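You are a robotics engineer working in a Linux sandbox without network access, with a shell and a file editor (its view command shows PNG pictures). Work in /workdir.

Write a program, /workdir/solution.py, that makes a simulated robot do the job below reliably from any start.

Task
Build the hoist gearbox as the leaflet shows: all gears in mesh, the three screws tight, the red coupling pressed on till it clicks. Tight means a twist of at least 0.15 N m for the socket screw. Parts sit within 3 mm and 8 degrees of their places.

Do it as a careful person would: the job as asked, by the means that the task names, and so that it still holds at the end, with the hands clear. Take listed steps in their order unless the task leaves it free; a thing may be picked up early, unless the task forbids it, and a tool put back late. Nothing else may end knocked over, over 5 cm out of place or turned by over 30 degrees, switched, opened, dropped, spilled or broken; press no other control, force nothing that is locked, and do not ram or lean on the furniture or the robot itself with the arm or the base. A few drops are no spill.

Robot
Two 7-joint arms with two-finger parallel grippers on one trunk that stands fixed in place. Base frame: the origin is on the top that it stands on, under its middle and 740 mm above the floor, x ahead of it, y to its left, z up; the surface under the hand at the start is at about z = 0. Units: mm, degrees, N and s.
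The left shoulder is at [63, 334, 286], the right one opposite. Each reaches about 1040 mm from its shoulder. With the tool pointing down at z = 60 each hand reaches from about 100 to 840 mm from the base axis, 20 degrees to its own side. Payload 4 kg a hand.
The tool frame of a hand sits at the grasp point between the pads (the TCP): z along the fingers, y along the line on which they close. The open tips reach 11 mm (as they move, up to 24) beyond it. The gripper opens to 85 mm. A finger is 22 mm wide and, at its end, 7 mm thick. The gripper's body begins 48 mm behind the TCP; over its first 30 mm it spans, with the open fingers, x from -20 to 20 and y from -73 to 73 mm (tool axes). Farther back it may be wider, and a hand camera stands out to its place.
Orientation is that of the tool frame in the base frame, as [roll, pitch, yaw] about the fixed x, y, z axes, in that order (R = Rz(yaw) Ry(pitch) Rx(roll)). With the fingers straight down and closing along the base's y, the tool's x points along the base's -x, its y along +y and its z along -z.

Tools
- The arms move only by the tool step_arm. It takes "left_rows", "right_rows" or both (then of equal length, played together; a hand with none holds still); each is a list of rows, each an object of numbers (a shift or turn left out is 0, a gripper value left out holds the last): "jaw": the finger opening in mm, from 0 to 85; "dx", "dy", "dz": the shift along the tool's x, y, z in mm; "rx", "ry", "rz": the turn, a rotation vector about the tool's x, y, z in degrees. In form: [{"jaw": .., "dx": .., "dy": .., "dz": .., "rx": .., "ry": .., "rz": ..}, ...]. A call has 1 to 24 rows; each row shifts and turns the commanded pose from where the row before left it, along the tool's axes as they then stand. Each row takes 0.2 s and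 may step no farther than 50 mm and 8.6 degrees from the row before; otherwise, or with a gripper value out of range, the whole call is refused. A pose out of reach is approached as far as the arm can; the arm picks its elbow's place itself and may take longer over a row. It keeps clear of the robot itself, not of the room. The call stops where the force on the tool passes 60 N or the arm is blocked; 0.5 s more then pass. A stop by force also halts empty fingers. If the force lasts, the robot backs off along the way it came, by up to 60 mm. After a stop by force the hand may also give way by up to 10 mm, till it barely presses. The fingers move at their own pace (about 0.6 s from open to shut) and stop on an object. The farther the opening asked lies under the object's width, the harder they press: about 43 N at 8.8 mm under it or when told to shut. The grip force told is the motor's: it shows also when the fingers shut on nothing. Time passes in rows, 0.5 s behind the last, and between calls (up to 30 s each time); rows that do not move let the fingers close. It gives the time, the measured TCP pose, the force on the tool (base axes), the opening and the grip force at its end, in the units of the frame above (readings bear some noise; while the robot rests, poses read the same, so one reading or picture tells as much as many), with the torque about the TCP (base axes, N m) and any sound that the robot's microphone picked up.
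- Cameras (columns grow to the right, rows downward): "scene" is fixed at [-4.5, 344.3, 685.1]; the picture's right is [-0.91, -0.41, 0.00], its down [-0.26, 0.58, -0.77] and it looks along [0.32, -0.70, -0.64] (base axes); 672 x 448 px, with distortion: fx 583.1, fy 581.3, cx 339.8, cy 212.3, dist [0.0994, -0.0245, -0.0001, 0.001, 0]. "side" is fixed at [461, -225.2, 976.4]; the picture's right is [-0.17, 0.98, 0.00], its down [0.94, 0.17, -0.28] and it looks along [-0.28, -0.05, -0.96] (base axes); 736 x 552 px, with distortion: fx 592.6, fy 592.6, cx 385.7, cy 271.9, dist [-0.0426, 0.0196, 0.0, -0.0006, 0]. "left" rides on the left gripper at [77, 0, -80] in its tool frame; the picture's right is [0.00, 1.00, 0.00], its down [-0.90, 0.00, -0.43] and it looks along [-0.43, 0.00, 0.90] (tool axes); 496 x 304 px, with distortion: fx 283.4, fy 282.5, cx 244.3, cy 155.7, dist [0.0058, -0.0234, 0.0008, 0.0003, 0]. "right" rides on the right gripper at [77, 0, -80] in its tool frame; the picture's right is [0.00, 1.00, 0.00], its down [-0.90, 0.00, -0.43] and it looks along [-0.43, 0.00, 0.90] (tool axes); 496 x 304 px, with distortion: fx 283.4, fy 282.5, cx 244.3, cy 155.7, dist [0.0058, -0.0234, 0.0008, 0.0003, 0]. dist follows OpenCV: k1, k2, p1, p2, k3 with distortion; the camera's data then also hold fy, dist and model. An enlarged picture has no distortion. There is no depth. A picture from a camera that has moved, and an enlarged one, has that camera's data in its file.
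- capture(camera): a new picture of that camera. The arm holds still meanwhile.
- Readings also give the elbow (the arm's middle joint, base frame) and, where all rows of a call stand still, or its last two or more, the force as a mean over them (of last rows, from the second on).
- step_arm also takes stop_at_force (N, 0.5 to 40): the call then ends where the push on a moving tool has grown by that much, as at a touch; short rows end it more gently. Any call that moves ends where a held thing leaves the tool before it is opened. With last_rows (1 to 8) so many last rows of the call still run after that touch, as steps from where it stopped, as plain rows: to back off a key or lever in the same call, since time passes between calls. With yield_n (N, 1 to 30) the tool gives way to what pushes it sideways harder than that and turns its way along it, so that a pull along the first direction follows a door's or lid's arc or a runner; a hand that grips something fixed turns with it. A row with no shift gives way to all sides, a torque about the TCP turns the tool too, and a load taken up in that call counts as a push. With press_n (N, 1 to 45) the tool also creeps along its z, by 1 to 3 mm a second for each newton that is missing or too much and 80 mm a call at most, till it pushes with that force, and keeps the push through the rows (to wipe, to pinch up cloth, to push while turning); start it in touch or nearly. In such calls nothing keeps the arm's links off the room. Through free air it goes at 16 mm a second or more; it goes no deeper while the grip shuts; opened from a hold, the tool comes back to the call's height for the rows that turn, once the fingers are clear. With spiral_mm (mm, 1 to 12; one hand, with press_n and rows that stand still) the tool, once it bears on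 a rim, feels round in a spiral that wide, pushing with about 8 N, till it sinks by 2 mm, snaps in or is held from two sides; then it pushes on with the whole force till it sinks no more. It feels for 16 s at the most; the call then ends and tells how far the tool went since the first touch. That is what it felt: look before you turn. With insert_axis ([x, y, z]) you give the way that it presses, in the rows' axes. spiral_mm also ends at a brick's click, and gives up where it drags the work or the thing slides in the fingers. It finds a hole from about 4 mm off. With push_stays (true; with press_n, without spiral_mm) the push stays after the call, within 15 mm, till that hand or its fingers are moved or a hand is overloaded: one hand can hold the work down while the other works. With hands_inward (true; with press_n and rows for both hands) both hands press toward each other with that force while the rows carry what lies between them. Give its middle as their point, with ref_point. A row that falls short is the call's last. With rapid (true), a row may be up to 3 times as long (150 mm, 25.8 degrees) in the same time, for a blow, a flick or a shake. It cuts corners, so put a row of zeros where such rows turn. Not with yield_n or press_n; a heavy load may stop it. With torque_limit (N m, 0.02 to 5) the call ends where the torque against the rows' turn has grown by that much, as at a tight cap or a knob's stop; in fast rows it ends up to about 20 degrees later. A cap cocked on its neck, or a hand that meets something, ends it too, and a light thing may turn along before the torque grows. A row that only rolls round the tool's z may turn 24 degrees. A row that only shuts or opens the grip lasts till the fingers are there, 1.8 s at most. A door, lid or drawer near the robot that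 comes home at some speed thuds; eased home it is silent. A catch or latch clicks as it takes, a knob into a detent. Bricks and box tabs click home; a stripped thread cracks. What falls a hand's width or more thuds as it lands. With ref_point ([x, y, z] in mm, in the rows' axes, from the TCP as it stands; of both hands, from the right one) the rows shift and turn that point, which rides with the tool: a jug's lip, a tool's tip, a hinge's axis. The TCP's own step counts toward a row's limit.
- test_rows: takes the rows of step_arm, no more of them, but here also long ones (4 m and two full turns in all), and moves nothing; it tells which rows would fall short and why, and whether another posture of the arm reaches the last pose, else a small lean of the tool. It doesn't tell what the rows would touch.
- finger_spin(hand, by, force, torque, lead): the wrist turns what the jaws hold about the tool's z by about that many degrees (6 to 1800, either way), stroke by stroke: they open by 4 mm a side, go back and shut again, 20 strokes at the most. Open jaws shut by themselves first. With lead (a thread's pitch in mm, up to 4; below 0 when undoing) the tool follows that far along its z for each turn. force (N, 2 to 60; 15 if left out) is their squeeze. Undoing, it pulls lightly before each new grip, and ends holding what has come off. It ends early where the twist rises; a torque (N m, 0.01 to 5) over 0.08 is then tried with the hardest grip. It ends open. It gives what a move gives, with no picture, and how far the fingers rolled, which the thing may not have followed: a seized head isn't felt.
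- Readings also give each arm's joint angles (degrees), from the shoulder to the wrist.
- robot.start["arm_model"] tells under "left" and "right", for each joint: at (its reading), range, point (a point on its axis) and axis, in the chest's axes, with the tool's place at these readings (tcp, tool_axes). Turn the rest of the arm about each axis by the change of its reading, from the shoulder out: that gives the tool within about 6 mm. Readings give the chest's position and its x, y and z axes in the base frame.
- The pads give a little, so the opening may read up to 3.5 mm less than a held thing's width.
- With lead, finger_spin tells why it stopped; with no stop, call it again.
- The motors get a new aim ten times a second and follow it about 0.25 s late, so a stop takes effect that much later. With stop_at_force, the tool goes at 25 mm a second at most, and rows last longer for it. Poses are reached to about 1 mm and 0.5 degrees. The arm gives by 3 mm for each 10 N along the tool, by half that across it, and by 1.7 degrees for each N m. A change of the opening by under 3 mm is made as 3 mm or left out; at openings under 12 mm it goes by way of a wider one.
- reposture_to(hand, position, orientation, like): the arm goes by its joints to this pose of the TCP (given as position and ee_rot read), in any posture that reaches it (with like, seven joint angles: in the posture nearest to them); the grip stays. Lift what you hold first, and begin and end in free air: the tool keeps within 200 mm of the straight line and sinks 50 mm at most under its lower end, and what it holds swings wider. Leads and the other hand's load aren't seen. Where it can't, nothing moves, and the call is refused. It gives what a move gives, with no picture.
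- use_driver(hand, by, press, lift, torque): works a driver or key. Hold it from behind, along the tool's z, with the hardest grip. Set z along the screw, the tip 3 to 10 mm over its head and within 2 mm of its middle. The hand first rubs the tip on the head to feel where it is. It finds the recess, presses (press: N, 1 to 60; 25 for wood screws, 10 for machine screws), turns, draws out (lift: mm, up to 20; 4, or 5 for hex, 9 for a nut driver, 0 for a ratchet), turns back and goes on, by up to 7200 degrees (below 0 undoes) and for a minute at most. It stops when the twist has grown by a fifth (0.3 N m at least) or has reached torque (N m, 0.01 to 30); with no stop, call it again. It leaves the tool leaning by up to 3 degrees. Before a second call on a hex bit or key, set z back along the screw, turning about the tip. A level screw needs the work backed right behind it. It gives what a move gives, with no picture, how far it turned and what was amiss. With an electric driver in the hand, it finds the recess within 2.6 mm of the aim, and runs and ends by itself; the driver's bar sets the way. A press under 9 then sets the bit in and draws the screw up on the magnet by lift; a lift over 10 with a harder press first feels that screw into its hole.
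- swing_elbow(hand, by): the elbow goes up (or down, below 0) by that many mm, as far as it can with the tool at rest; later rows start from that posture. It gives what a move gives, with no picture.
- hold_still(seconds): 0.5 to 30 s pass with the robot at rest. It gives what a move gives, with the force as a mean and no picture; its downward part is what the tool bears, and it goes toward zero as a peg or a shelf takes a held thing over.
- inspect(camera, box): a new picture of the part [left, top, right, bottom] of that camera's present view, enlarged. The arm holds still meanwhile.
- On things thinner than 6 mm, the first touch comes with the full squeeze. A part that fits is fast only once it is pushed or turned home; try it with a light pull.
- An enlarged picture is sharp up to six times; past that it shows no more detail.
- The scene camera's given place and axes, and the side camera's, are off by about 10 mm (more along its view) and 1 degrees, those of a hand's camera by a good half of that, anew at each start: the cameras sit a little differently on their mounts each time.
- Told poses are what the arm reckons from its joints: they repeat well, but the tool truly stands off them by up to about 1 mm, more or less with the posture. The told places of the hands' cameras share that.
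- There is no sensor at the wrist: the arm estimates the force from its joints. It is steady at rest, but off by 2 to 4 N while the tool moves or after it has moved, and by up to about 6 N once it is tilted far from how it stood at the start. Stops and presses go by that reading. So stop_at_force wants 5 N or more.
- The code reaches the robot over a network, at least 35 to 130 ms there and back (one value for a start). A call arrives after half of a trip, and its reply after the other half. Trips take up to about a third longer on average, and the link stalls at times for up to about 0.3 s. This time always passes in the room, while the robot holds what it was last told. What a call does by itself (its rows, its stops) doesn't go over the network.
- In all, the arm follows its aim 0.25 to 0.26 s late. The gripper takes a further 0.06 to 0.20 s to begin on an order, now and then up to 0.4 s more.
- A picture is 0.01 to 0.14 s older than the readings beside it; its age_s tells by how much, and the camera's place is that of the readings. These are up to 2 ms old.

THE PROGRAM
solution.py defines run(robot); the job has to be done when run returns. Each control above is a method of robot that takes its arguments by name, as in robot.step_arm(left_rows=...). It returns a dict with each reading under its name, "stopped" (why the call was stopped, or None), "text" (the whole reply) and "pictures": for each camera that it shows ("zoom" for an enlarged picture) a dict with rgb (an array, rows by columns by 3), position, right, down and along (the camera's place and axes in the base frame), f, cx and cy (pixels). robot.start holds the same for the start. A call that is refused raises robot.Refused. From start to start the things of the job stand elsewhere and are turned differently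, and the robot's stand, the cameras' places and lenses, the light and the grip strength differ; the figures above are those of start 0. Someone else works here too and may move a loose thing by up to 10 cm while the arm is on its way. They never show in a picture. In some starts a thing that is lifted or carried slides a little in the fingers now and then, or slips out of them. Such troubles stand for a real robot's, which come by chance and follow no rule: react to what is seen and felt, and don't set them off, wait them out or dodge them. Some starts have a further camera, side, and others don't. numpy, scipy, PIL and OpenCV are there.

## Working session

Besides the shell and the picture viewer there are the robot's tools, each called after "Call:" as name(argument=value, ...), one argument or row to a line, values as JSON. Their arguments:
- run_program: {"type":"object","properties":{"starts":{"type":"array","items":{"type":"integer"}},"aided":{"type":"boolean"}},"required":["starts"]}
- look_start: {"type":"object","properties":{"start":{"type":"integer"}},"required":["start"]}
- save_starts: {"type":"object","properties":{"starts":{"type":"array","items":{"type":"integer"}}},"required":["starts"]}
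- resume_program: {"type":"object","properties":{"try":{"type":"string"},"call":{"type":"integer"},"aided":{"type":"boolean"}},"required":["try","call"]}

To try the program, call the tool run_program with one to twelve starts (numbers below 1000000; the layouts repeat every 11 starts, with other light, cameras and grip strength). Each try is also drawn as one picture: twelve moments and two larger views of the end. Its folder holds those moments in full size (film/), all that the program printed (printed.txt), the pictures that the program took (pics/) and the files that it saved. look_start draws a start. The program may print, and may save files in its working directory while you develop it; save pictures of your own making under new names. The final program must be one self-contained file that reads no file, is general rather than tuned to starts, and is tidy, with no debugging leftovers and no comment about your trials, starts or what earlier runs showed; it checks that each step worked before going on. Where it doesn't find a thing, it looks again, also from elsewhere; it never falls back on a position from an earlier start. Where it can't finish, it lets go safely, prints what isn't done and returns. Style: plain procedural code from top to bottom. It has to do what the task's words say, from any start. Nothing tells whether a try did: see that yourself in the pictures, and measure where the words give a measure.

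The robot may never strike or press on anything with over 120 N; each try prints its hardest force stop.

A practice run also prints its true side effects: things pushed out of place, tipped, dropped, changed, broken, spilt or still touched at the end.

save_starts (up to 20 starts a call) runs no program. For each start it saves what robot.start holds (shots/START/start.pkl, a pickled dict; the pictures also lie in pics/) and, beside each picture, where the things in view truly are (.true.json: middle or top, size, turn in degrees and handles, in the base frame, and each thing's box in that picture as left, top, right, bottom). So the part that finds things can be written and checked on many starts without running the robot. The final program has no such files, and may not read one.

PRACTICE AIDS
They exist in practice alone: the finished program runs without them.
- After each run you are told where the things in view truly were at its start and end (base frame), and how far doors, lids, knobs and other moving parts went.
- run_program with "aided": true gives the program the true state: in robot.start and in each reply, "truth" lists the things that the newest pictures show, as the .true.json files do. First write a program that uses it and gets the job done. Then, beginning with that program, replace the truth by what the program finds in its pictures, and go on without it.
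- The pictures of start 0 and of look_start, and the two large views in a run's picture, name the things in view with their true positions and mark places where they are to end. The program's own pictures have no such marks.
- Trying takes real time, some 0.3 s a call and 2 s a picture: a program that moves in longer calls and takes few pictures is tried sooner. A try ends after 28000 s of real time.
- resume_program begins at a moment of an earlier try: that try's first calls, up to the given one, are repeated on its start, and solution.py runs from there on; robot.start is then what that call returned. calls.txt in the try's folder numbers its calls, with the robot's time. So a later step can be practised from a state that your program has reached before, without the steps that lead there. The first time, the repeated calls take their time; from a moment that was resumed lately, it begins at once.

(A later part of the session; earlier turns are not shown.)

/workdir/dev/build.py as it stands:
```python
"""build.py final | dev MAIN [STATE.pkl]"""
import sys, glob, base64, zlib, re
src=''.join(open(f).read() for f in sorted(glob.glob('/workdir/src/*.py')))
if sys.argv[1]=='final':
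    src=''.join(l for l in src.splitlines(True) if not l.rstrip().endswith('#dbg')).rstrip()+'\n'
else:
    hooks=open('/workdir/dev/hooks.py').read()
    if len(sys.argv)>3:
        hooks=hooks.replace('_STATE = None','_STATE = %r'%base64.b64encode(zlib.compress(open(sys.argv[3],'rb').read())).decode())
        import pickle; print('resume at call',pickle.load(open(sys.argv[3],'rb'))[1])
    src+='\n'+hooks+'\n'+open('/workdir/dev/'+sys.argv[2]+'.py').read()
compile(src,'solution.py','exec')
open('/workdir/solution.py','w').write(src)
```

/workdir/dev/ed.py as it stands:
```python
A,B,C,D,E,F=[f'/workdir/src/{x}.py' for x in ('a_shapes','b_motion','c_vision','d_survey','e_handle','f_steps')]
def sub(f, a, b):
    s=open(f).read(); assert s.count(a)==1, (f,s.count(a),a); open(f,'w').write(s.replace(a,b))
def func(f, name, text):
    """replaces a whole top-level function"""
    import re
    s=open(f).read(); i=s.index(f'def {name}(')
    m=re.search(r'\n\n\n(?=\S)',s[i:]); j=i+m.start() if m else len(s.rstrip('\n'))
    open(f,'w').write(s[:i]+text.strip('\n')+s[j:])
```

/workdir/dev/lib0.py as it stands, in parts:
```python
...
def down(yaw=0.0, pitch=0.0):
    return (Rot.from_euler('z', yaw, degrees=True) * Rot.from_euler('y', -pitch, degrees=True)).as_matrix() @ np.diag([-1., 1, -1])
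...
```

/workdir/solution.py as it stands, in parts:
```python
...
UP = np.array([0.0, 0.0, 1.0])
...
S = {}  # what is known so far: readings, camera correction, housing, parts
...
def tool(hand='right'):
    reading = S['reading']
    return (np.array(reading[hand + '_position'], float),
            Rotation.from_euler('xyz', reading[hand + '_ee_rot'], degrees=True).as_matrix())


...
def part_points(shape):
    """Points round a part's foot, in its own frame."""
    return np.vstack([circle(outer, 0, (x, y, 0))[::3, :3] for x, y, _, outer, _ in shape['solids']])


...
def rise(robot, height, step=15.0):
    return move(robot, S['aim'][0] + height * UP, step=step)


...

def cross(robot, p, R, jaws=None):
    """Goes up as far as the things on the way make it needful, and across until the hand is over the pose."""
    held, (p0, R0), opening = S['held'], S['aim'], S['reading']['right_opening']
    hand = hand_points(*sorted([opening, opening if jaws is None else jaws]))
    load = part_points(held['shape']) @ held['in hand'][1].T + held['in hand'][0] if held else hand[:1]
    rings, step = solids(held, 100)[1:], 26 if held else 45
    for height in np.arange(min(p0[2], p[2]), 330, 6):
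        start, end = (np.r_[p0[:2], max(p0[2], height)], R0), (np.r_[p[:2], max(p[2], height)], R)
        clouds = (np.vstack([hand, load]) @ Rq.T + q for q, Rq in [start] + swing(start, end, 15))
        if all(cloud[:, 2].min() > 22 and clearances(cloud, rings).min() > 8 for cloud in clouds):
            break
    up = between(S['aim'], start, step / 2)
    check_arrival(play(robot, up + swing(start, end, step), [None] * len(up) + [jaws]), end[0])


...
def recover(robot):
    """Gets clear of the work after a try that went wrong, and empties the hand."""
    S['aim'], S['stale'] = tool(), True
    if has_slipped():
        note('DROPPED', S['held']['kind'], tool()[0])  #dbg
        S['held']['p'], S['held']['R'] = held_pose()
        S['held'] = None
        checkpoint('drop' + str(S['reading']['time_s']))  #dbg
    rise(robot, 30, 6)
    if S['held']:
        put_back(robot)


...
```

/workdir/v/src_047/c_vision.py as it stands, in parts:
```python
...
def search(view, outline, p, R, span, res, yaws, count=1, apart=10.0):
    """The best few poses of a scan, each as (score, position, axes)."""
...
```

```bash
cd /workdir && awk -F'[][ ]' '$2>=660 && $2<=760' runs/048_start94/log.txt | cut -c1-200; echo; grep -E "^\[(67[0-9]|68[0-3]) " runs/048_start94/full.txt | cut -c1-420 | head -30
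```

```text
[660 t1348] twists 0.05 [-0.18  0.12  0.43  0.4   0.37  0.3   0.23  0.18  0.12  0.15]
[661 t1349] CHECKPOINT screw3 call 661
[663 t1352] examine coupling 144 0.82 [ 154.43 -423.09   -0.12] 13.32 True
[666 t1358] grip coupling lean 28.00 twist -1.09 off [ 0.32 -0.91 -0.02] [ 0.16 -0.98 -0.16] 29.60
[669 t1365] push 8 False [ 329.38 -344.25   -0.28] [-1.2, 0.0, 4.1]
[673 t1370] examine coupling 145 0.87 [ 329.46 -343.86   -0.42] 59.63 True
[676 t1375] grip coupling lean 0.00 twist 3.01 off [ 0.34  0.14 -0.21] [ 0.14  0.14 -0.21] 29.60
[678 t1381] RETRY the hand did not get to its place (None)
[680 t1386] RETRY the hand did not get to its place (None)
[685 t1394] push 8 True [ 329.38 -345.27  -31.8 ] [-0.3, 0.3, 0.4]
[712 t1450] identify coupling 155 [ 330.66 -342.53   10.  ] [('coupling~0', 0.58, 1), ('coupling~0', 0.43, 24), ('coupling~0', 0.39, 3), ('coupling~0', 0.39, 33)]
[714 t1485] measured coupling~0 156 0.63 [ 329.66 -345.74    0.  ] -2.10 0.00
[716 t1492] examine coupling~0 157 0.56 [ 329.33 -346.02   -0.21] -0.80 True
[719 t1497] grip coupling~0 lean 0.00 twist 2.60 off [ 0.17  0.17 -0.21] [ 0.07  0.18 -0.21] 29.60
[722 t1505] push 8 True [ 311.45 -310.8    -0.31] [-2.0, 0.2, 2.5]
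[727 t1514] examine coupling~0 158 0.56 [ 312.14 -310.48   -0.22] 59.64 True
[733 t1523] grip coupling~0 lean 50.00 twist -127.96 off [-0.35  0.38  0.82] [-0.29  0.34  0.58] 29.90
[736 t1527] RETRY it slipped out of the fingers
[736 t1527] DROPPED coupling [ 323.  -307.5   60. ]
[736 t1527] CHECKPOINT drop1526.7 call 736
[741 t1533] examine coupling 160 0.44 [ 320.26 -279.89    0.32] -44.83 True
[743 t1538] identify coupling 161 [ 320.26 -279.89   14.82] [('coupling~1', 0.97, 1), ('coupling~1', 0.72, 31), ('coupling', 0.66, 1), ('coupling', 0.63, 16)]
[745 t1573] measured coupling~1 162 0.94 [ 321.46 -280.09   -0.26] -6.32 0.00
[747 t1579] examine coupling~1 163 0.98 [ 321.91 -280.06   -0.29] 103.68 True
[750 t1584] grip coupling~1 lean 50.00 twist -90.08 off [-0.69 -0.71  0.3 ] [-0.74 -0.76  0.09] 29.60
[755 t1596] push 8 False [ 352.64 -234.98    0.04] [-2.2, 0.5, 6.6]
[759 t1602] examine coupling~0 164 0.61 [ 348.91 -236.27   -0.17] 80.28 True

[673 t1370] examine coupling 145 0.87 [ 329.46 -343.86   -0.42] 59.63 True
[676 t1375] grip coupling lean 0.00 twist 3.01 off [ 0.34  0.14 -0.21] [ 0.14  0.14 -0.21] 29.60
[678 t1381] RETRY the hand did not get to its place (None)
[680 t1386] RETRY the hand did not get to its place (None)
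```

```bash
cd /workdir && awk -F'[][ ]' '$2>=510 && $2<=760' runs/048_start101/log.txt | cut -c1-190
```

```text
[510 t1005] examine screw 97 0.92 [ 395.47 -114.92   10.12] 0.00 True
[513 t1010] grip screw lean 0.00 twist -2.60 off [ 0.22 -0.18  0.12] [ 0.14 -0.23  0.22] 13.30
[515 t1013] RETRY it slipped out of the fingers
[515 t1013] DROPPED screw [ 344.7 -143.1   99.6]
[515 t1013] CHECKPOINT drop1013.3 call 515
[522 t1024] examine coupling 100 0.72 [ 231.99 -487.46   -0.25] 39.75 True
[533 t1038] examine screw 106 0.28 [ 362.91 -112.28   10.01] -0.00 True
[539 t1049] identify screw 109 [ 359.47 -120.16   10.  ] [('screw~0', 0.95, 1), ('screw', 0.52, 13), ('screw~1', 0.5, 43), ('screw', 0.5, 17)]
[541 t1062] measured screw~0 110 0.48 [ 359.72 -116.1    -0.15] 66.23 0.00
[543 t1070] identify screw 111 [ 345.3 -143.    28. ] [('screw~0', 0.89, 1), ('screw', 0.61, 14), ('screw', 0.6, 2), ('screw~1', 0.57, 3)]
[545 t1085] identify screw 112 [254.94 -89.82  50.  ] [('screw~0', 0.71, 31), ('screw', 0.66, 15), ('screw', 0.58, 29), ('screw', 0.57, 16)]
[547 t1116] identify screw 113 [334.41 -81.69  33.81] [('screw~0', 0.6, 11), ('screw', 0.5, 11), ('screw', 0.45, 47), ('screw~1', 0.45, 14)]
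[549 t1130] measured screw~1 114 0.33 [353.6  -89.34  45.11] -0.69 18.38
[551 t1138] identify screw 115 [215.96 -19.45  38.33] [('screw', 0.54, 20), ('screw', 0.53, 17), ('screw', 0.52, 12), ('screw', 0.51, 15)]
[553 t1152] measured screw 116 0.13 [208.59  -4.34  25.19] -2.56 17.96
[555 t1158] identify screw 117 [ 453.36 -114.33   10.  ] [('screw~0', 0.53, 1), ('screw~0', 0.48, 5), ('screw~0', 0.46, 29), ('screw~0', 0.45, 22)]
[557 t1172] measured screw~0 118 0.33 [ 465.69 -110.      5.58] -87.20 1.00
[559 t1179] identify screw 119 [444.81 -59.67  10.  ] [('screw~0', 0.47, 17), ('screw~0', 0.46, 1), ('screw', 0.44, 34), ('screw~0', 0.43, 2)]
[561 t1190] measured screw~0 120 0.42 [465.51 -43.24   2.29] 90.15 13.56
[563 t1197] identify screw 121 [ 316.1  -567.57   10.  ] [('screw', 0.32, 16), ('screw~1', 0.31, 34), ('screw~0', 0.31, 2), ('screw', 0.3, 30)]
[565 t1208] identify screw 122 [ 275.81 -565.14   10.  ] [('screw', 0.34, 51), ('screw~0', 0.33, 12), ('screw', 0.32, 28), ('screw~0', 0.31, 12)]
[567 t1219] identify screw 123 [ 396.65 -583.64   10.  ] [('screw~0', 0.35, 1), ('screw', 0.33, 13), ('screw~0', 0.33, 11), ('screw', 0.33, 4)]
[569 t1229] identify screw 124 [ 448.89 -568.62   10.  ] [('screw~0', 0.35, 29), ('screw~0', 0.35, 9), ('screw', 0.31, 1), ('screw', 0.31, 22)]
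[571 t1241] measured screw~0 125 0.32 [ 457.02 -560.96    0.  ] -86.66 0.00
[573 t1246] identify screw 126 [ 440.85 -593.99   10.  ] []
[575 t1251] identify screw 127 [  99.71 -572.56   10.  ] [('screw~0', 0.5, 1), ('screw~0', 0.46, 5), ('screw~0', 0.45, 31), ('screw', 0.43, 4)]
[577 t1265] measured screw~0 128 0.31 [  97.38 -578.1    12.05] 89.76 4.37
[581 t1277] identify screw 129 [ 272.09 -603.98   10.  ] [('screw~0', 0.38, 19), ('screw', 0.33, 42), ('screw', 0.33, 54), ('screw', 0.32, 14)]
[583 t1291] measured screw~1 130 0.23 [ 258.9  -584.11   52.13] 8.87 30.60
[585 t1298] identify screw 131 [ 315.14 -620.75   10.  ] [('screw', 0.34, 85), ('screw~0', 0.31, 16), ('screw~0', 0.31, 30), ('screw', 0.3, 45)]
[587 t1310] identify screw 132 [ 385.59 -629.65   10.  ] [('screw~0', 0.16, 22), ('screw~0', 0.05, 0), ('screw~0', 0.02, 15), ('screw~0', 0.01, 30)]
[589 t1317] identify screw 133 [  69.67 -578.83   10.  ] [('screw', 0.39, 46), ('screw', 0.37, 33), ('screw', 0.36, 27), ('screw', 0.36, 32)]
[591 t1331] measured screw 134 0.13 [  76.68 -584.43   11.24] -12.42 76.75
[593 t1337] identify screw 135 [  56.25 -570.44   10.  ] [('screw~0', 0.46, 2), ('screw', 0.37, 3), ('screw~1', 0.37, 6), ('screw', 0.36, 48)]
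[595 t1352] measured screw 136 0.00 [  65.58 -593.37   33.36] 3.84 1.31
[597 t1359] identify screw 137 [  68.4  -600.83   10.  ] [('screw~0', 0.41, 15), ('screw', 0.37, 31), ('screw', 0.36, 20), ('screw', 0.35, 16)]
[599 t1373] measured screw 138 0.06 [  68.44 -609.1    26.12] 10.09 36.71
[622 t1421] identify screw 147 [ 345.3 -143.    28. ] [('screw~0', 0.89, 1), ('screw', 0.59, 2), ('screw', 0.51, 14), ('screw', 0.51, 17)]
[624 t1438] identify screw 148 [254.94 -89.82  50.  ] [('screw', 0.66, 17), ('screw~0', 0.63, 32), ('screw', 0.62, 15), ('screw', 0.62, 17)]
[626 t1470] identify screw 149 [446.82 -80.35  10.  ] [('screw~0', 0.56, 40), ('screw~0', 0.54, 10), ('screw~0', 0.49, 14), ('screw~0', 0.46, 31)]
[628 t1483] measured screw~0 150 0.28 [455.68 -77.77  63.76] 80.33 42.47
[630 t1490] identify screw 151 [ 413.43 -571.63   10.  ] [('screw~0', 0.4, 10), ('screw', 0.38, 26), ('screw~1', 0.35, 11), ('screw', 0.32, 48)]
[632 t1503] measured screw~1 152 0.24 [ 409.42 -564.06    1.38] -0.60 7.94
[634 t1510] identify screw 153 [ 280.4 -587.1   10. ] [('screw~0', 0.38, 16), ('screw~0', 0.38, 31), ('screw~0', 0.35, 7), ('screw~0', 0.33, 18)]
[636 t1524] measured screw~0 154 0.31 [ 244.14 -568.66    0.73] -89.97 26.71
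[638 t1530] identify screw 155 [ 213.16 -577.71   10.  ] [('screw~0', 0.5, 19), ('screw~0', 0.5, 27), ('screw', 0.4, 13), ('screw~1', 0.4, 30)]
[640 t1544] measured screw~0 156 0.22 [ 183.2  -572.22   23.18] -9.73 22.80
[642 t1551] identify screw 157 [ 352.16 -603.31   10.  ] [('screw~0', 0.32, 5), ('screw~0', 0.32, 26), ('screw~0', 0.31, 5), ('screw~0', 0.3, 5)]
[644 t1562] identify screw 158 [  80.79 -567.15   10.  ] [('screw~0', 0.52, 24), ('screw', 0.48, 22), ('screw', 0.47, 5), ('screw~0', 0.47, 25)]
[646 t1576] measured screw~0 159 0.11 [  67.4  -579.59   14.98] -18.18 31.82
[648 t1585] identify screw 160 [ 438.81 -623.02   10.  ] [('screw', 0.01, 45), ('screw', 0.01, 45), ('screw', 0.01, 68), ('screw~0', 0.01, 15)]
[648 t1585] RETRY a screw was not found
[653 t1595] examine coupling 162 0.73 [ 231.54 -488.59   -0.3 ] 38.87 True
[673 t1631] examine screw 169 0.35 [ 362.55 -112.46    9.99] 0.00 True
[680 t1642] identify screw 172 [ 358.82 -120.34   10.  ] [('screw~0', 0.87, 2), ('screw~1', 0.56, 31), ('screw', 0.53, 17), ('screw', 0.53, 11)]
[682 t1656] measured screw~0 173 0.75 [ 359.29 -115.64   -0.21] 66.15 0.00
[687 t1678] examine screw~0 174 0.97 [ 359.16 -116.1    -0.8 ] 66.62 True
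[691 t1685] grip screw~0 lean 44.00 twist 30.56 off [-0.95 -1.17  0.08] [0.21 0.04 0.22] 12.50
[695 t1693] push 8 False [ 379.55 -244.26   -0.61] [-0.4, 1.5, 4.8]
[700 t1702] examine screw~0 175 0.70 [ 379.3  -243.99   -0.42] 69.89 True
[703 t1707] grip screw~0 lean 44.00 twist -127.19 off [-0.44  0.18 -0.09] [-0.25  0.3   0.09] 12.70
[709 t1721] push 8 False [ 426.67 -399.25    0.12] [0.1, 0.5, 4.7]
[715 t1731] examine screw 176 0.88 [ 426.15 -399.78    0.15] -59.91 True
[719 t1737] grip screw lean 0.00 twist -38.49 off [ 0.46 -0.48  0.14] [ 0.73 -0.64 -0.56] 11.70
[722 t1742] in hand screw 177 0.82 [ 0.47  0.13 -0.  ] [0.01 0.13 0.  ]
[724 t1746] over [ 0.14 -0.06  0.17] [ 0.16 -0.14 -0.03]
[725 t1747] push 8 False [ 296.64 -161.94   24.07] [0.5, -1.5, 6.1]
[729 t1750] seated screw 178 0.89 [-0.23 -0.04  7.12] [  0.04   0.07 -93.72]
[740 t1819] seated screw 179 0.93 [-0.17 -0.03  3.16] [ -0.    -0.01 -93.72]
[751 t1886] seated screw 180 0.95 [ 0.   -0.01 -0.32] [  0.01  -0.01 -93.72]
[756 t1904] seated screw 181 0.97 [ 0.18  0.02 -0.37] [  0.     0.02 -93.72]
```

```bash
cd /workdir && grep -n "t1375\] grip" runs/048_start94/full.txt; awk '/676 t1375\] grip/{f=1} f{print; n++} n>14{exit}' runs/048_start94/full.txt | cut -c1-900; sed -n 676,688p runs/048_start94/calls.txt | cut -c1-300; cat dev/hooks.py | head -60
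```

```text
740:[676 t1375] grip coupling lean 0.00 twist 3.01 off [ 0.34  0.14 -0.21] [ 0.14  0.14 -0.21] 29.60
[676 t1375] grip coupling lean 0.00 twist 3.01 off [ 0.34  0.14 -0.21] [ 0.14  0.14 -0.21] 29.60
   #677 [329.3, -344.0, 40.0] [-179.9, 0.2, 0.1] F[-0.2, 2.2, 0.1] T[-0.22, -0.18, -0.18] o29.6 g45.6 j[-5, 28, -3, 139, 6, 13, -2]  
   #678 [263.4, -98.8, 133.4] [178.0, 1.1, 60.3] F[18.8, -20.0, 11.1] T[-0.56, -1.17, 0.12] o29.6 g45.8 j[30, 18, -26, 125, 16, 40, -6]  
[678 t1381] RETRY the hand did not get to its place (None)
   #679 [255.4, -90.7, 159.5] [-179.6, 0.2, 60.7] F[0.1, 0.6, 0.0] T[0.15, -0.21, -0.1] o29.6 g45.6 j[26, 15, -29, 123, 10, 45, -1]  
   #680 [320.4, -333.3, 66.4] [-178.0, 1.7, 0.5] F[0.5, -0.1, -0.8] T[0.2, -0.07, -0.02] o29.6 g46.1 j[-9, 24, -7, 137, 2, 21, 1]  
[680 t1386] RETRY the hand did not get to its place (None)
   #681 [321.1, -333.3, 96.6] [-178.0, 1.6, 0.6] F[0.0, 0.3, -1.1] T[0.06, -0.2, -0.13] o29.6 g46.0 j[-10, 18, -8, 135, 1, 29, 2]  
   #682 [329.7, -343.1, 104.6] [179.9, 0.2, 0.3] F[-0.3, -1.4, -0.8] T[0.27, -0.2, 0.14] o29.6 g45.9 j[-8, 17, -6, 134, 4, 29, -1]  
   #683 [329.7, -343.7, 74.2] [179.9, 0.2, 0.3] F[-0.9, 0.2, 1.6] T[0.05, -0.36, 0.2] o29.6 g46.0 j[-7, 22, -5, 137, 5, 22, -2] {'stop_at_force': 14} 
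   #684 [329.7, -343.9, 67.7] [-179.9, 0.4, -0.1] F[0.6, 0.6, -1.9] T[0.06, -0.08, 0.18] o29.6 g46.1 j[-7, 23, -5, 137, 5, 20, -2] {'stop_at_force': 14} 
   #685 [329.2, -344.4, 44.6] [-179.9, 0.4, -0.1] F[-0.3, 0.3, 0.4] T[0.19, -0.26, 0.01] o29.6 g46.3 j[-6, 28, -3, 138, 6, 15, -3] {'stop_at_force': 8} stopped in row 12 (right hand): the force on the tool changed by as much as was asked; the commanded pose now lies on the row's line, as far along as the tool got
[685 t1394] push 8 True [ 329.38 -345.27  -31.8 ] [-0.3, 0.3, 0.4]
   #686 [329.2, -344.4, 44.5] [-179.9, 0.4, -0.1] F[0.0, 0.2, 0.3] T[0.19, -0.25, 0.01] o38.5 g0.1 j[-6, 28, -3, 138, 6, 15, -3]  
   #687 [329.7, -343.9, 93.0] [-179.9, 0.3, -0.1] F[0.4, 0.9, -1.3] T[-0.03, -0.1, 0.08] o38.5 g0.1 j[-8, 19, -6, 135, 4, 26, -1]  
676 1375.2 s step_arm
677 1376.3 s step_arm
678 1380.8 s step_arm
679 1382.4 s step_arm
680 1385.6 s step_arm
681 1387.1 s step_arm
682 1388.1 s step_arm
683 1389.8 s step_arm
684 1391.2 s step_arm
685 1394.1 s step_arm
686 1395.1 s step_arm
687 1396.6 s step_arm
688 1398.0 s step_arm
# ---- development hooks
import re, pickle as _pk, time as _time, base64 as _b64, zlib as _zl, traceback as _tb
np.set_printoptions(precision=2, suppress=True, linewidth=200)
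_look = look
_N = [0]; _TRUTH = [None]
_CALLS = [0]
_LOG = open('log.txt', 'w')
_FULL = open('full.txt', 'w')
def _fmt(a):
    return f'{a:.2f}' if isinstance(a, (float, np.floating)) else str(a)
def note(*a):
    line = f"[{_CALLS[0]} t{S['reading']['time_s']:.0f}] " + ' '.join(map(_fmt, a))
    print(line, file=_LOG, flush=True); print(line, file=_FULL, flush=True)
_SKIP = ('time_s', 'left_', 'right_', 'right joints', 'chest ')
def note_reply(r, options):
    extra = ' | '.join(l for l in r['text'].splitlines() if not l.startswith(_SKIP))
    print(f"   #{_CALLS[0]} {r['right_position']} {r['right_ee_rot']} F{r['right_wrist_force']} T{r['right_torque']} o{r['right_opening']} g{r['right_gripper_force']} j{np.round(r['right_joint angles']).astype(int).tolist()} {options or ''} {extra}", file=_FULL, flush=True)
    if extra and 'changed by as much' not in extra and not re.fullmatch('stops so far[^|]*', extra): print(f'   #{_CALLS[0]} {extra}', file=_LOG, flush=True)
def _bare(q): return q and {k: name(v) if k == 'shape' else v for k, v in q.items() if k != 'view'}
def look(robot, point=None, radius=None):
    v = _look(robot, point, radius)
    _pk.dump({k: v[k] for k in ('rgb', 'f', 'centre', 'told_eye', 'told_axes', 'tool', 'opening')} | dict(truth=_TRUTH[0], mount=S['mount'].copy(), point=point, parts=[_bare(q) for q in S['parts']], held=_bare(S['held'])), open(f'v{_N[0]:03d}.pkl', 'wb'))
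    v['n'] = _N[0]; _N[0] += 1
    return v
class _Proxy:
    def __init__(self, robot): self._r = robot; self.start = robot.start; self.Refused = robot.Refused
    def __getattr__(self, name):
        f = getattr(self._r, name)
        def call(**k):
            _CALLS[0] += 1
            r = f(**k)
            _TRUTH[0] = r.get('truth')
            return r
        return call
def name(shape):
    for k, v in KINDS.items():
        if v is shape: return k
    for k, vs in TOPPLED.items():
        for i, v in enumerate(vs):
            if v is shape: return k + '~' + str(i)
def _shape(n): return TOPPLED[n.split('~')[0]][int(n[-1])] if '~' in n else KINDS[n]
def checkpoint(name):
    note('CHECKPOINT', name, 'call', _CALLS[0])
    st = dict(S); st['reading'] = {k: v for k, v in S['reading'].items() if k != 'pictures'}
    st['parts'] = [_bare(q) for q in S['parts']]; st['housing'] = st['parts'][0]
    st['held'] = next((b for b, q in zip(st['parts'], S['parts']) if q is S['held']), None)
    _pk.dump((st, _CALLS[0]), open(f'state_{name}.pkl', 'wb'))
_STATE = None
def _resume():
    if _STATE is None: return False
    st, _CALLS[0] = _pk.loads(_zl.decompress(_b64.b64decode(_STATE)))
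    S.clear(); S.update(st)
    for q in S['parts']: q['shape'] = _shape(q.get('shape', q['kind']))
    S['table'] = cv2.convexHull(S['table'].points.astype(np.float32))[:, 0] if hasattr(S['table'], 'points') else S['table']
    S.setdefault('lost', S['aim'][0]); S.setdefault('tries', 0); S.setdefault('dice', np.random.default_rng(0))
    return True
```

```bash
cd /workdir && python3 - <<'EOF'
import glob,re
H=dict(bush=11.8,planet=8,ring=11.5,sun=51.2,cover=19.2,screw=6.5,coupling=24)
for f in sorted(glob.glob('runs/0[34]*/log.txt')):
    if int(f[5:8])<36: continue
    L=open(f).read().splitlines(); kind=None
    for i,l in enumerate(L):
        m=re.search(r'grip (\w+)',l)
        if m and m.group(1) in H: kind=m.group(1)
        if 'RETRY it has slid' in l or 'did not get to' in l:
            nxt=[x for x in L[i+1:i+3]]
            m=re.search(r'push 8 (\w+) \[([^]]*)\]',nxt[0]) if nxt else None
            print(f[5:18],kind,l[l.index('RETRY'):][:50], '|', L[i-1][L[i-1].index(']')+1:][:60] if 'in hand' in L[i-1] else '', '|', round(float(m.group(2).split()[2])+H[kind],1) if m else nxt[0][:60] if nxt else '')
EOF
```

```text
037_start4/lo sun RETRY the hand did not get to its place (None) |  | [852 t2067] sun phases [ 0.27 -2.52  2.21]
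037_start4/lo sun RETRY the hand did not get to its place (None) |  | [906 t2218] RETRY the hand did not get to its place (None)
037_start4/lo sun RETRY the hand did not get to its place (None) |  | 
039_start26/l cover RETRY it has slid in the fingers |  in hand cover 155 0.51 [ 0.19  0.49 -0.24] [-0.13  0.24 -7. | -0.5
040_start51/l ring RETRY it has slid in the fingers |  in hand ring 57 0.27 [-0.26  2.78  0.04] [-0.02  0.04 -2.73 | 2.6
040_start51/l planet RETRY it has slid in the fingers |  in hand planet 96 0.52 [2.72 1.2  0.17] [-0.    0.15 -0.1 ] | 4.0
040_start51/l sun RETRY the hand did not get to its place (stopped i |  | 41.0
040_start54/l ring RETRY it has slid in the fingers |  in hand ring 75 0.38 [-0.51  0.49  0.09] [-0.01 -0.03 -1.5  | 3.4
040_start54/l sun RETRY it has slid in the fingers |  in hand sun 118 0.40 [3.86 0.86 0.  ] [0.01 0.01 3.55] | 11.5
040_start58/l cover RETRY it has slid in the fingers |  in hand cover 79 0.38 [ 1.89 -2.41 -0.04] [ 0.22 -0.25 -5.7 | 6.0
041_start58/l cover RETRY it has slid in the fingers |  in hand cover 1 0.32 [ 1.87 -2.14  0.04] [ 0.14 -0.22 -6.13 | 6.7
042_start61/l screw RETRY it has slid in the fingers |  in hand screw 87 0.64 [2.66 0.28 0.  ] [-0.02  0.02 -0.  ] | 12.8
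042_start63/l planet RETRY it has slid in the fingers |  in hand planet 158 0.95 [2.41 0.1  0.35] [0.07 0.09 0.05] | 1.6
042_start67/l coupling RETRY it has slid in the fingers |  in hand coupling 108 0.39 [0.51 0.63 0.03] [-0.15  0.03 -2. |    #570 stops so far: 1, the hardest at 60 N
042_start68/l ring RETRY it has slid in the fingers |  in hand ring 57 0.52 [-0.06  0.32  0.14] [ 0.02 -0.1  -0.15 | 3.7
042_start68/l planet RETRY it has slid in the fingers |  in hand planet 108 0.62 [3.82 0.75 0.21] [-0.01  0.09  0.31 | 2.8
042_start71/l ring RETRY the hand did not get to its place (None) |  | [264 t446] examine planet 93 0.98 [ 210.04 -333.12   -0.1 ] 
042_start71/l planet RETRY it has slid in the fingers |  in hand planet 165 0.91 [-2.01  0.52 -0.09] [ 0.07 -0.15 -0 | 0.0
043_start62/l planet RETRY it has slid in the fingers |  in hand planet 73 1.00 [-1.69  0.92 -0.02] [ 0.12 -0.01 -0. | -0.5
043_start71/l bush RETRY the hand did not get to its place (stopped i |  | 0.4
043_start72/l screw RETRY it has slid in the fingers |  in hand screw 119 0.81 [1.83 0.78 0.01] [-0.02  0.12  0.  ] | 12.2
043_start74/l ring RETRY it has slid in the fingers |  in hand ring 91 0.29 [ 1.18 -1.4  -0.03] [-0.04 -0.    1.24 | 3.5
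044_start76/l ring RETRY it has slid in the fingers |  in hand ring 25 0.24 [-0.11 -1.44  0.  ] [-0.01  0.01  2.51 | 3.1
045_start86/l bush RETRY it has slid in the fingers |  in hand bush 50 0.86 [-2.18  1.03 -0.01] [-0.14 -0.63  0.   | -0.9
045_start86/l planet RETRY it has slid in the fingers |  in hand planet 132 0.64 [2.29 1.2  0.35] [-0.    0.25 -0.27 | 4.8
045_start91/l screw RETRY it has slid in the fingers |  in hand screw 165 0.90 [2.19 0.02 0.  ] [ 0.01  0.03 -0.  ] | 12.8
046_start1210 ring RETRY it has slid in the fingers |  in hand ring 62 0.34 [ 2.59  0.39 -0.01] [-0.03 -0.    1.06 | 2.6
046_start1210 planet RETRY it has slid in the fingers |  in hand planet 103 0.36 [ 1.77 -0.05  0.11] [0.01 0.06 0.37 | 4.0
046_start1210 sun RETRY it has slid in the fingers |  in hand sun 129 0.64 [ 2.65  0.43 -0.05] [0.03 0.1  2.56] | 3.9
046_start1210 screw RETRY it has slid in the fingers |  in hand screw 157 0.72 [ 2.79 -0.13  0.01] [-0.    0.04  0. | 12.8
046_start3095 screw RETRY it has slid in the fingers |  in hand screw 128 0.82 [2.73 0.29 0.  ] [-0.03  0.03  0.  ] | 12.2
046_start9101 planet RETRY it has slid in the fingers |  in hand planet 127 0.33 [ 1.96 -0.01  0.16] [-0.01  0.1   0 | 3.3
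046_start9101 screw RETRY it has slid in the fingers |  in hand screw 163 0.70 [2.31 0.15 0.  ] [-0.01  0.04  0.  ] | 12.0
048_start100/ cover RETRY it has slid in the fingers |  in hand cover 76 0.35 [ 1.46 -2.36 -0.03] [0.14 0.06 2.48] | 4.2
048_start94/l coupling RETRY the hand did not get to its place (None) |  | [680 t1386] RETRY the hand did not get to its place (None)
048_start94/l coupling RETRY the hand did not get to its place (None) |  | -7.8
```

```bash
cd /workdir && python3 - <<'EOF'
import glob,re,numpy as np
rows=[]
for f in sorted(glob.glob('runs/0[234]*/log.txt')):
    if int(f[5:8]) in (37,39): continue
    L=open(f).read().splitlines()
    for i,l in enumerate(L):
        m=re.search(r'DROPPED (\w+) \[([^]]*)\]',l)
        if not m: continue
        k=m.group(1); p=np.array(m.group(2).split(),float)
        last=None
        for x in L[i+1:]:
            e=re.search(rf'examine ({k}\S*) \d+ [\d.]+ \[([^]]*)\]',x)
            mm=re.search(rf'measured ({k}\S*) \d+ ([\d.]+) \[([^]]*)\]',x)
            if mm and float(mm.group(2))>0.5: last=(mm.group(1),np.array(mm.group(3).split(),float)); break
            if re.search(r'\] grip ',x): break
        rows.append((k,f[5:-8],p.round().tolist(),last and last[0], last and last[1].round().tolist(), last and round(float(np.hypot(*(last[1]-p)[:2])))))
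for r in sorted(rows,key=lambda r:r[:2]): print(*r)
EOF
```

```text
bush 034_start28 [288.0, -90.0, 94.0] bush~0 [282.0, -106.0, 17.0] 17
bush 040_start53 [212.0, -278.0, 90.0] bush~0 [231.0, -271.0, 0.0] 20
bush 042_start63 [295.0, -110.0, 95.0] bush [319.0, -138.0, 0.0] 37
bush 042_start63 [337.0, -147.0, 99.0] bush~0 [362.0, -122.0, -0.0] 35
bush 042_start70 [330.0, -326.0, 95.0] bush [285.0, -408.0, 0.0] 93
bush 043_start74 [422.0, -379.0, 92.0] bush~0 [404.0, -395.0, -0.0] 24
bush 045_start85 [237.0, -119.0, 95.0] bush~0 [233.0, -138.0, 17.0] 19
bush 046_start9101 [287.0, -478.0, 102.0] bush [309.0, -502.0, -0.0] 33
bush 048_start96 [287.0, -91.0, 94.0] bush [166.0, -335.0, 0.0] 273
bush 048_start99 [277.0, -221.0, 96.0] bush~0 [262.0, -224.0, 0.0] 15
coupling 025_start1 [342.0, -354.0, 120.0] None None None
coupling 032_start1 [280.0, -171.0, 124.0] coupling~0 [415.0, -212.0, -0.0] 141
coupling 032_start1 [312.0, -236.0, 119.0] coupling~0 [312.0, -221.0, -0.0] 15
coupling 033_start25 [290.0, -188.0, 114.0] coupling~0 [329.0, -194.0, -0.0] 40
coupling 040_start49 [279.0, -439.0, 54.0] coupling [277.0, -442.0, -0.0] 4
coupling 041_start58 [328.0, -308.0, 92.0] coupling~0 [360.0, -346.0, -0.0] 50
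coupling 042_start67 [314.0, -413.0, 99.0] coupling~0 [297.0, -361.0, -0.0] 55
coupling 046_start3095 [335.0, -329.0, 54.0] coupling [294.0, -355.0, -0.0] 48
coupling 046_start9101 [330.0, -331.0, 99.0] coupling~0 [340.0, -355.0, -0.0] 26
coupling 046_start9101 [329.0, -330.0, 53.0] coupling~0 [330.0, -341.0, -0.0] 11
coupling 048_start94 [323.0, -308.0, 60.0] coupling~1 [321.0, -280.0, -0.0] 27
coupling 048_start98 [330.0, -331.0, 86.0] coupling [333.0, -332.0, -0.0] 3
coupling 048_start99 [323.0, -388.0, 75.0] coupling [304.0, -443.0, 0.0] 58
cover 046_start11103 [353.0, -222.0, 155.0] cover [382.0, -258.0, -0.0] 47
planet 024_start1 [331.0, -372.0, 96.0] None None None
planet 024_start1 [330.0, -351.0, 96.0] None None None
planet 024_start25 [315.0, -152.0, 95.0] None None None
planet 034_start3 [330.0, -403.0, 42.0] planet [330.0, -402.0, -0.0] 1
planet 034_start3 [335.0, -366.0, 96.0] planet [327.0, -447.0, -0.0] 81
planet 034_start43 [240.0, -61.0, 96.0] None None None
planet 034_start43 [322.0, -399.0, 60.0] None None None
planet 034_start46 [78.0, -103.0, 80.0] planet [76.0, -104.0, -0.0] 2
planet 035_start28 [174.0, -225.0, 94.0] planet [154.0, -208.0, 0.0] 26
planet 035_start28 [321.0, -406.0, 95.0] planet [318.0, -414.0, 0.0] 8
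planet 040_start49 [320.0, -400.0, 46.0] planet [323.0, -403.0, -0.0] 4
planet 040_start53 [188.0, -267.0, 93.0] planet [168.0, -262.0, -0.0] 21
planet 043_start78 [183.0, -294.0, 104.0] planet [161.0, -285.0, -0.0] 24
planet 044_start76 [298.0, -168.0, 96.0] planet [451.0, -64.0, 4.0] 185
planet 045_start82 [225.0, -321.0, 94.0] planet [193.0, -304.0, 0.0] 37
planet 045_start86 [257.0, -288.0, 94.0] planet [226.0, -263.0, -0.0] 40
planet 045_start91 [128.0, -200.0, 82.0] planet [124.0, -203.0, -0.0] 5
planet 046_start10102 [266.0, -154.0, 95.0] None None None
planet 046_start11103 [321.0, -400.0, 93.0] planet [321.0, -401.0, -0.0] 1
planet 046_start11103 [207.0, -390.0, 94.0] planet [189.0, -395.0, -0.0] 19
planet 046_start2094 [239.0, -61.0, 95.0] planet~0 [223.0, -573.0, 15.0] 512
planet 046_start4096 [85.0, -120.0, 82.0] planet [81.0, -125.0, 0.0] 7
planet 046_start7099 [321.0, -395.0, 96.0] planet [314.0, -402.0, -0.0] 10
planet 046_start9101 [214.0, -242.0, 87.0] planet [212.0, -249.0, -0.0] 7
planet 048_start94 [332.0, -328.0, 96.0] planet [331.0, -420.0, -0.0] 92
planet 048_start94 [152.0, -206.0, 93.0] planet [132.0, -198.0, -0.0] 21
planet 048_start95 [137.0, -151.0, 93.0] planet [110.0, -146.0, -0.0] 28
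planet 048_start96 [326.0, -380.0, 96.0] planet [320.0, -399.0, -0.0] 20
ring 040_start54 [357.0, -421.0, 97.0] ring [350.0, -438.0, -0.0] 18
ring 042_start68 [347.0, -472.0, 96.0] ring [368.0, -495.0, -1.0] 32
ring 043_start76 [368.0, -305.0, 97.0] None None None
screw 024_start1 [345.0, -142.0, 100.0] None None None
screw 024_start23 [298.0, -169.0, 94.0] None None None
screw 034_start45 [345.0, -144.0, 100.0] screw [355.0, -134.0, 0.0] 14
screw 035_start28 [332.0, -77.0, 141.0] screw [354.0, -81.0, -0.0] 23
screw 042_start67 [327.0, -17.0, 99.0] screw [358.0, -28.0, 0.0] 33
screw 048_start101 [345.0, -143.0, 100.0] screw~0 [359.0, -116.0, -0.0] 31
sun 022_start3 [159.0, -519.0, 119.0] None None None
sun 024_start25 [141.0, -501.0, 190.0] None None None
sun 025_start25 [198.0, -525.0, 92.0] None None None
sun 042_start63 [210.0, -502.0, 116.0] sun [199.0, -506.0, -0.0] 11
sun 045_start91 [327.0, -402.0, 93.0] sun~0 [324.0, -389.0, -0.0] 13
```

```bash
cd /workdir && cat > /tmp/e.py <<'EOF'
import sys; sys.path.insert(0,'/workdir/dev')
from ed import *
sub(B,'''def cross(robot, p, R, jaws=None):
''','''def load_points(held):
    """Points round the held part's foot in the tool frame, with a margin below it, since it may slide down."""
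    shape, (p, R) = held['shape'], held['in hand']
    return (part_points(shape) - (shape['height'] - shape['grip']) / 3 * UP) @ R.T + p


def cross(robot, p, R, jaws=None):
''')
sub(B,"    load = part_points(held['shape']) @ held['in hand'][1].T + held['in hand'][0] if held else hand[:1]\n","    load = load_points(held) if held else hand[:1]\n")
sub(F,'''    rise(robot, 30, 6)
    if S['held']:
''','''    rise(robot, 30, 6)
    S['aim'] = tool()
    if S['held']:
''')
EOF
python3 /tmp/e.py && python3 dev/build.py final && awk 'length>120' solution.py; wc -l solution.py; grep -nE "note|checkpoint|dbg|open\(|pickle|truth|trial|start [0-9]" solution.py; python3 -m pyflakes solution.py 2>&1 | head; tail -45 solution.py
```

```text
1687 solution.py
python3.13: No module named pyflakes
def with_retries(robot, step):
    why = None
    for tries in range(9):
        S['tries'] = tries
        try:
            if why:
                recover(robot)
            return step(robot)
        except Retry as trouble:
            why = trouble
    raise Failed(why)


def stand_back(robot):
    """Puts down what is still held and takes the hand away from the work."""
    if S['held']:
        recover(robot)
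    travel(robot, *lookouts()[1], 85)


def build(robot):
    with_retries(robot, find_housing)
    with_retries(robot, calibrate)
    with_retries(robot, survey)
    assemble(robot)


def assemble(robot):
    for kind, step in STEPS.items():
        while len(parts_of(kind, True)) < KINDS[kind]['count']:
            with_retries(robot, step)['home'] = True


def run(robot):
    get_ready(robot)
    try:
        build(robot)
        print('The gearbox is built.')
    except Exception as why:  # whatever stops the work, the hand is emptied and taken clear below
        print(f'Stopped: {why}. Not fitted:',
              ', '.join(kind for kind in STEPS if len(parts_of(kind, True)) < KINDS[kind]['count']))
    try:
        with_retries(robot, stand_back)
    except (Failed, robot.Refused) as why:
        print(f'The hand could not be taken clear: {why}.')
```

```bash
cd /workdir && cat > /tmp/e.py <<'EOF'
import sys; sys.path.insert(0,'/workdir/dev')
from ed import *
sub(F,'''            why = trouble
''','''            why = trouble
            print(f'A try at {step.__name__} went wrong: {why}.')
''')
EOF
python3 /tmp/e.py && python3 dev/build.py final && awk 'length>120' solution.py; rm -rf v/src_049; cp -r src v/src_049; cp solution.py v/final_049.py; python3 - <<'EOF'
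import ast,re
src=open('/workdir/solution.py').read(); t=ast.parse(src)
names=[n.name for n in t.body if isinstance(n,(ast.FunctionDef,ast.ClassDef))]
for n in t.body:
    if isinstance(n,ast.Assign):
        for x in ast.walk(n.targets[0]):
            if isinstance(x,ast.Name): names.append(x.id)
print('unused',[n for n in names if len(re.findall(r'\b'+n+r'\b',src))<2])
for f in ast.walk(t):
    if isinstance(f,ast.FunctionDef):
        st={x.id for x in ast.walk(f) if isinstance(x,ast.Name) and isinstance(x.ctx,ast.Store)}|{a.arg for a in f.args.args}
        ld={x.id for x in ast.walk(f) if isinstance(x,ast.Name) and isinstance(x.ctx,ast.Load)}
        if st-ld-{'_'}: print(f.name,st-ld-{'_'})
EOF
```

```text
unused ['run']
scan {'score'}
```

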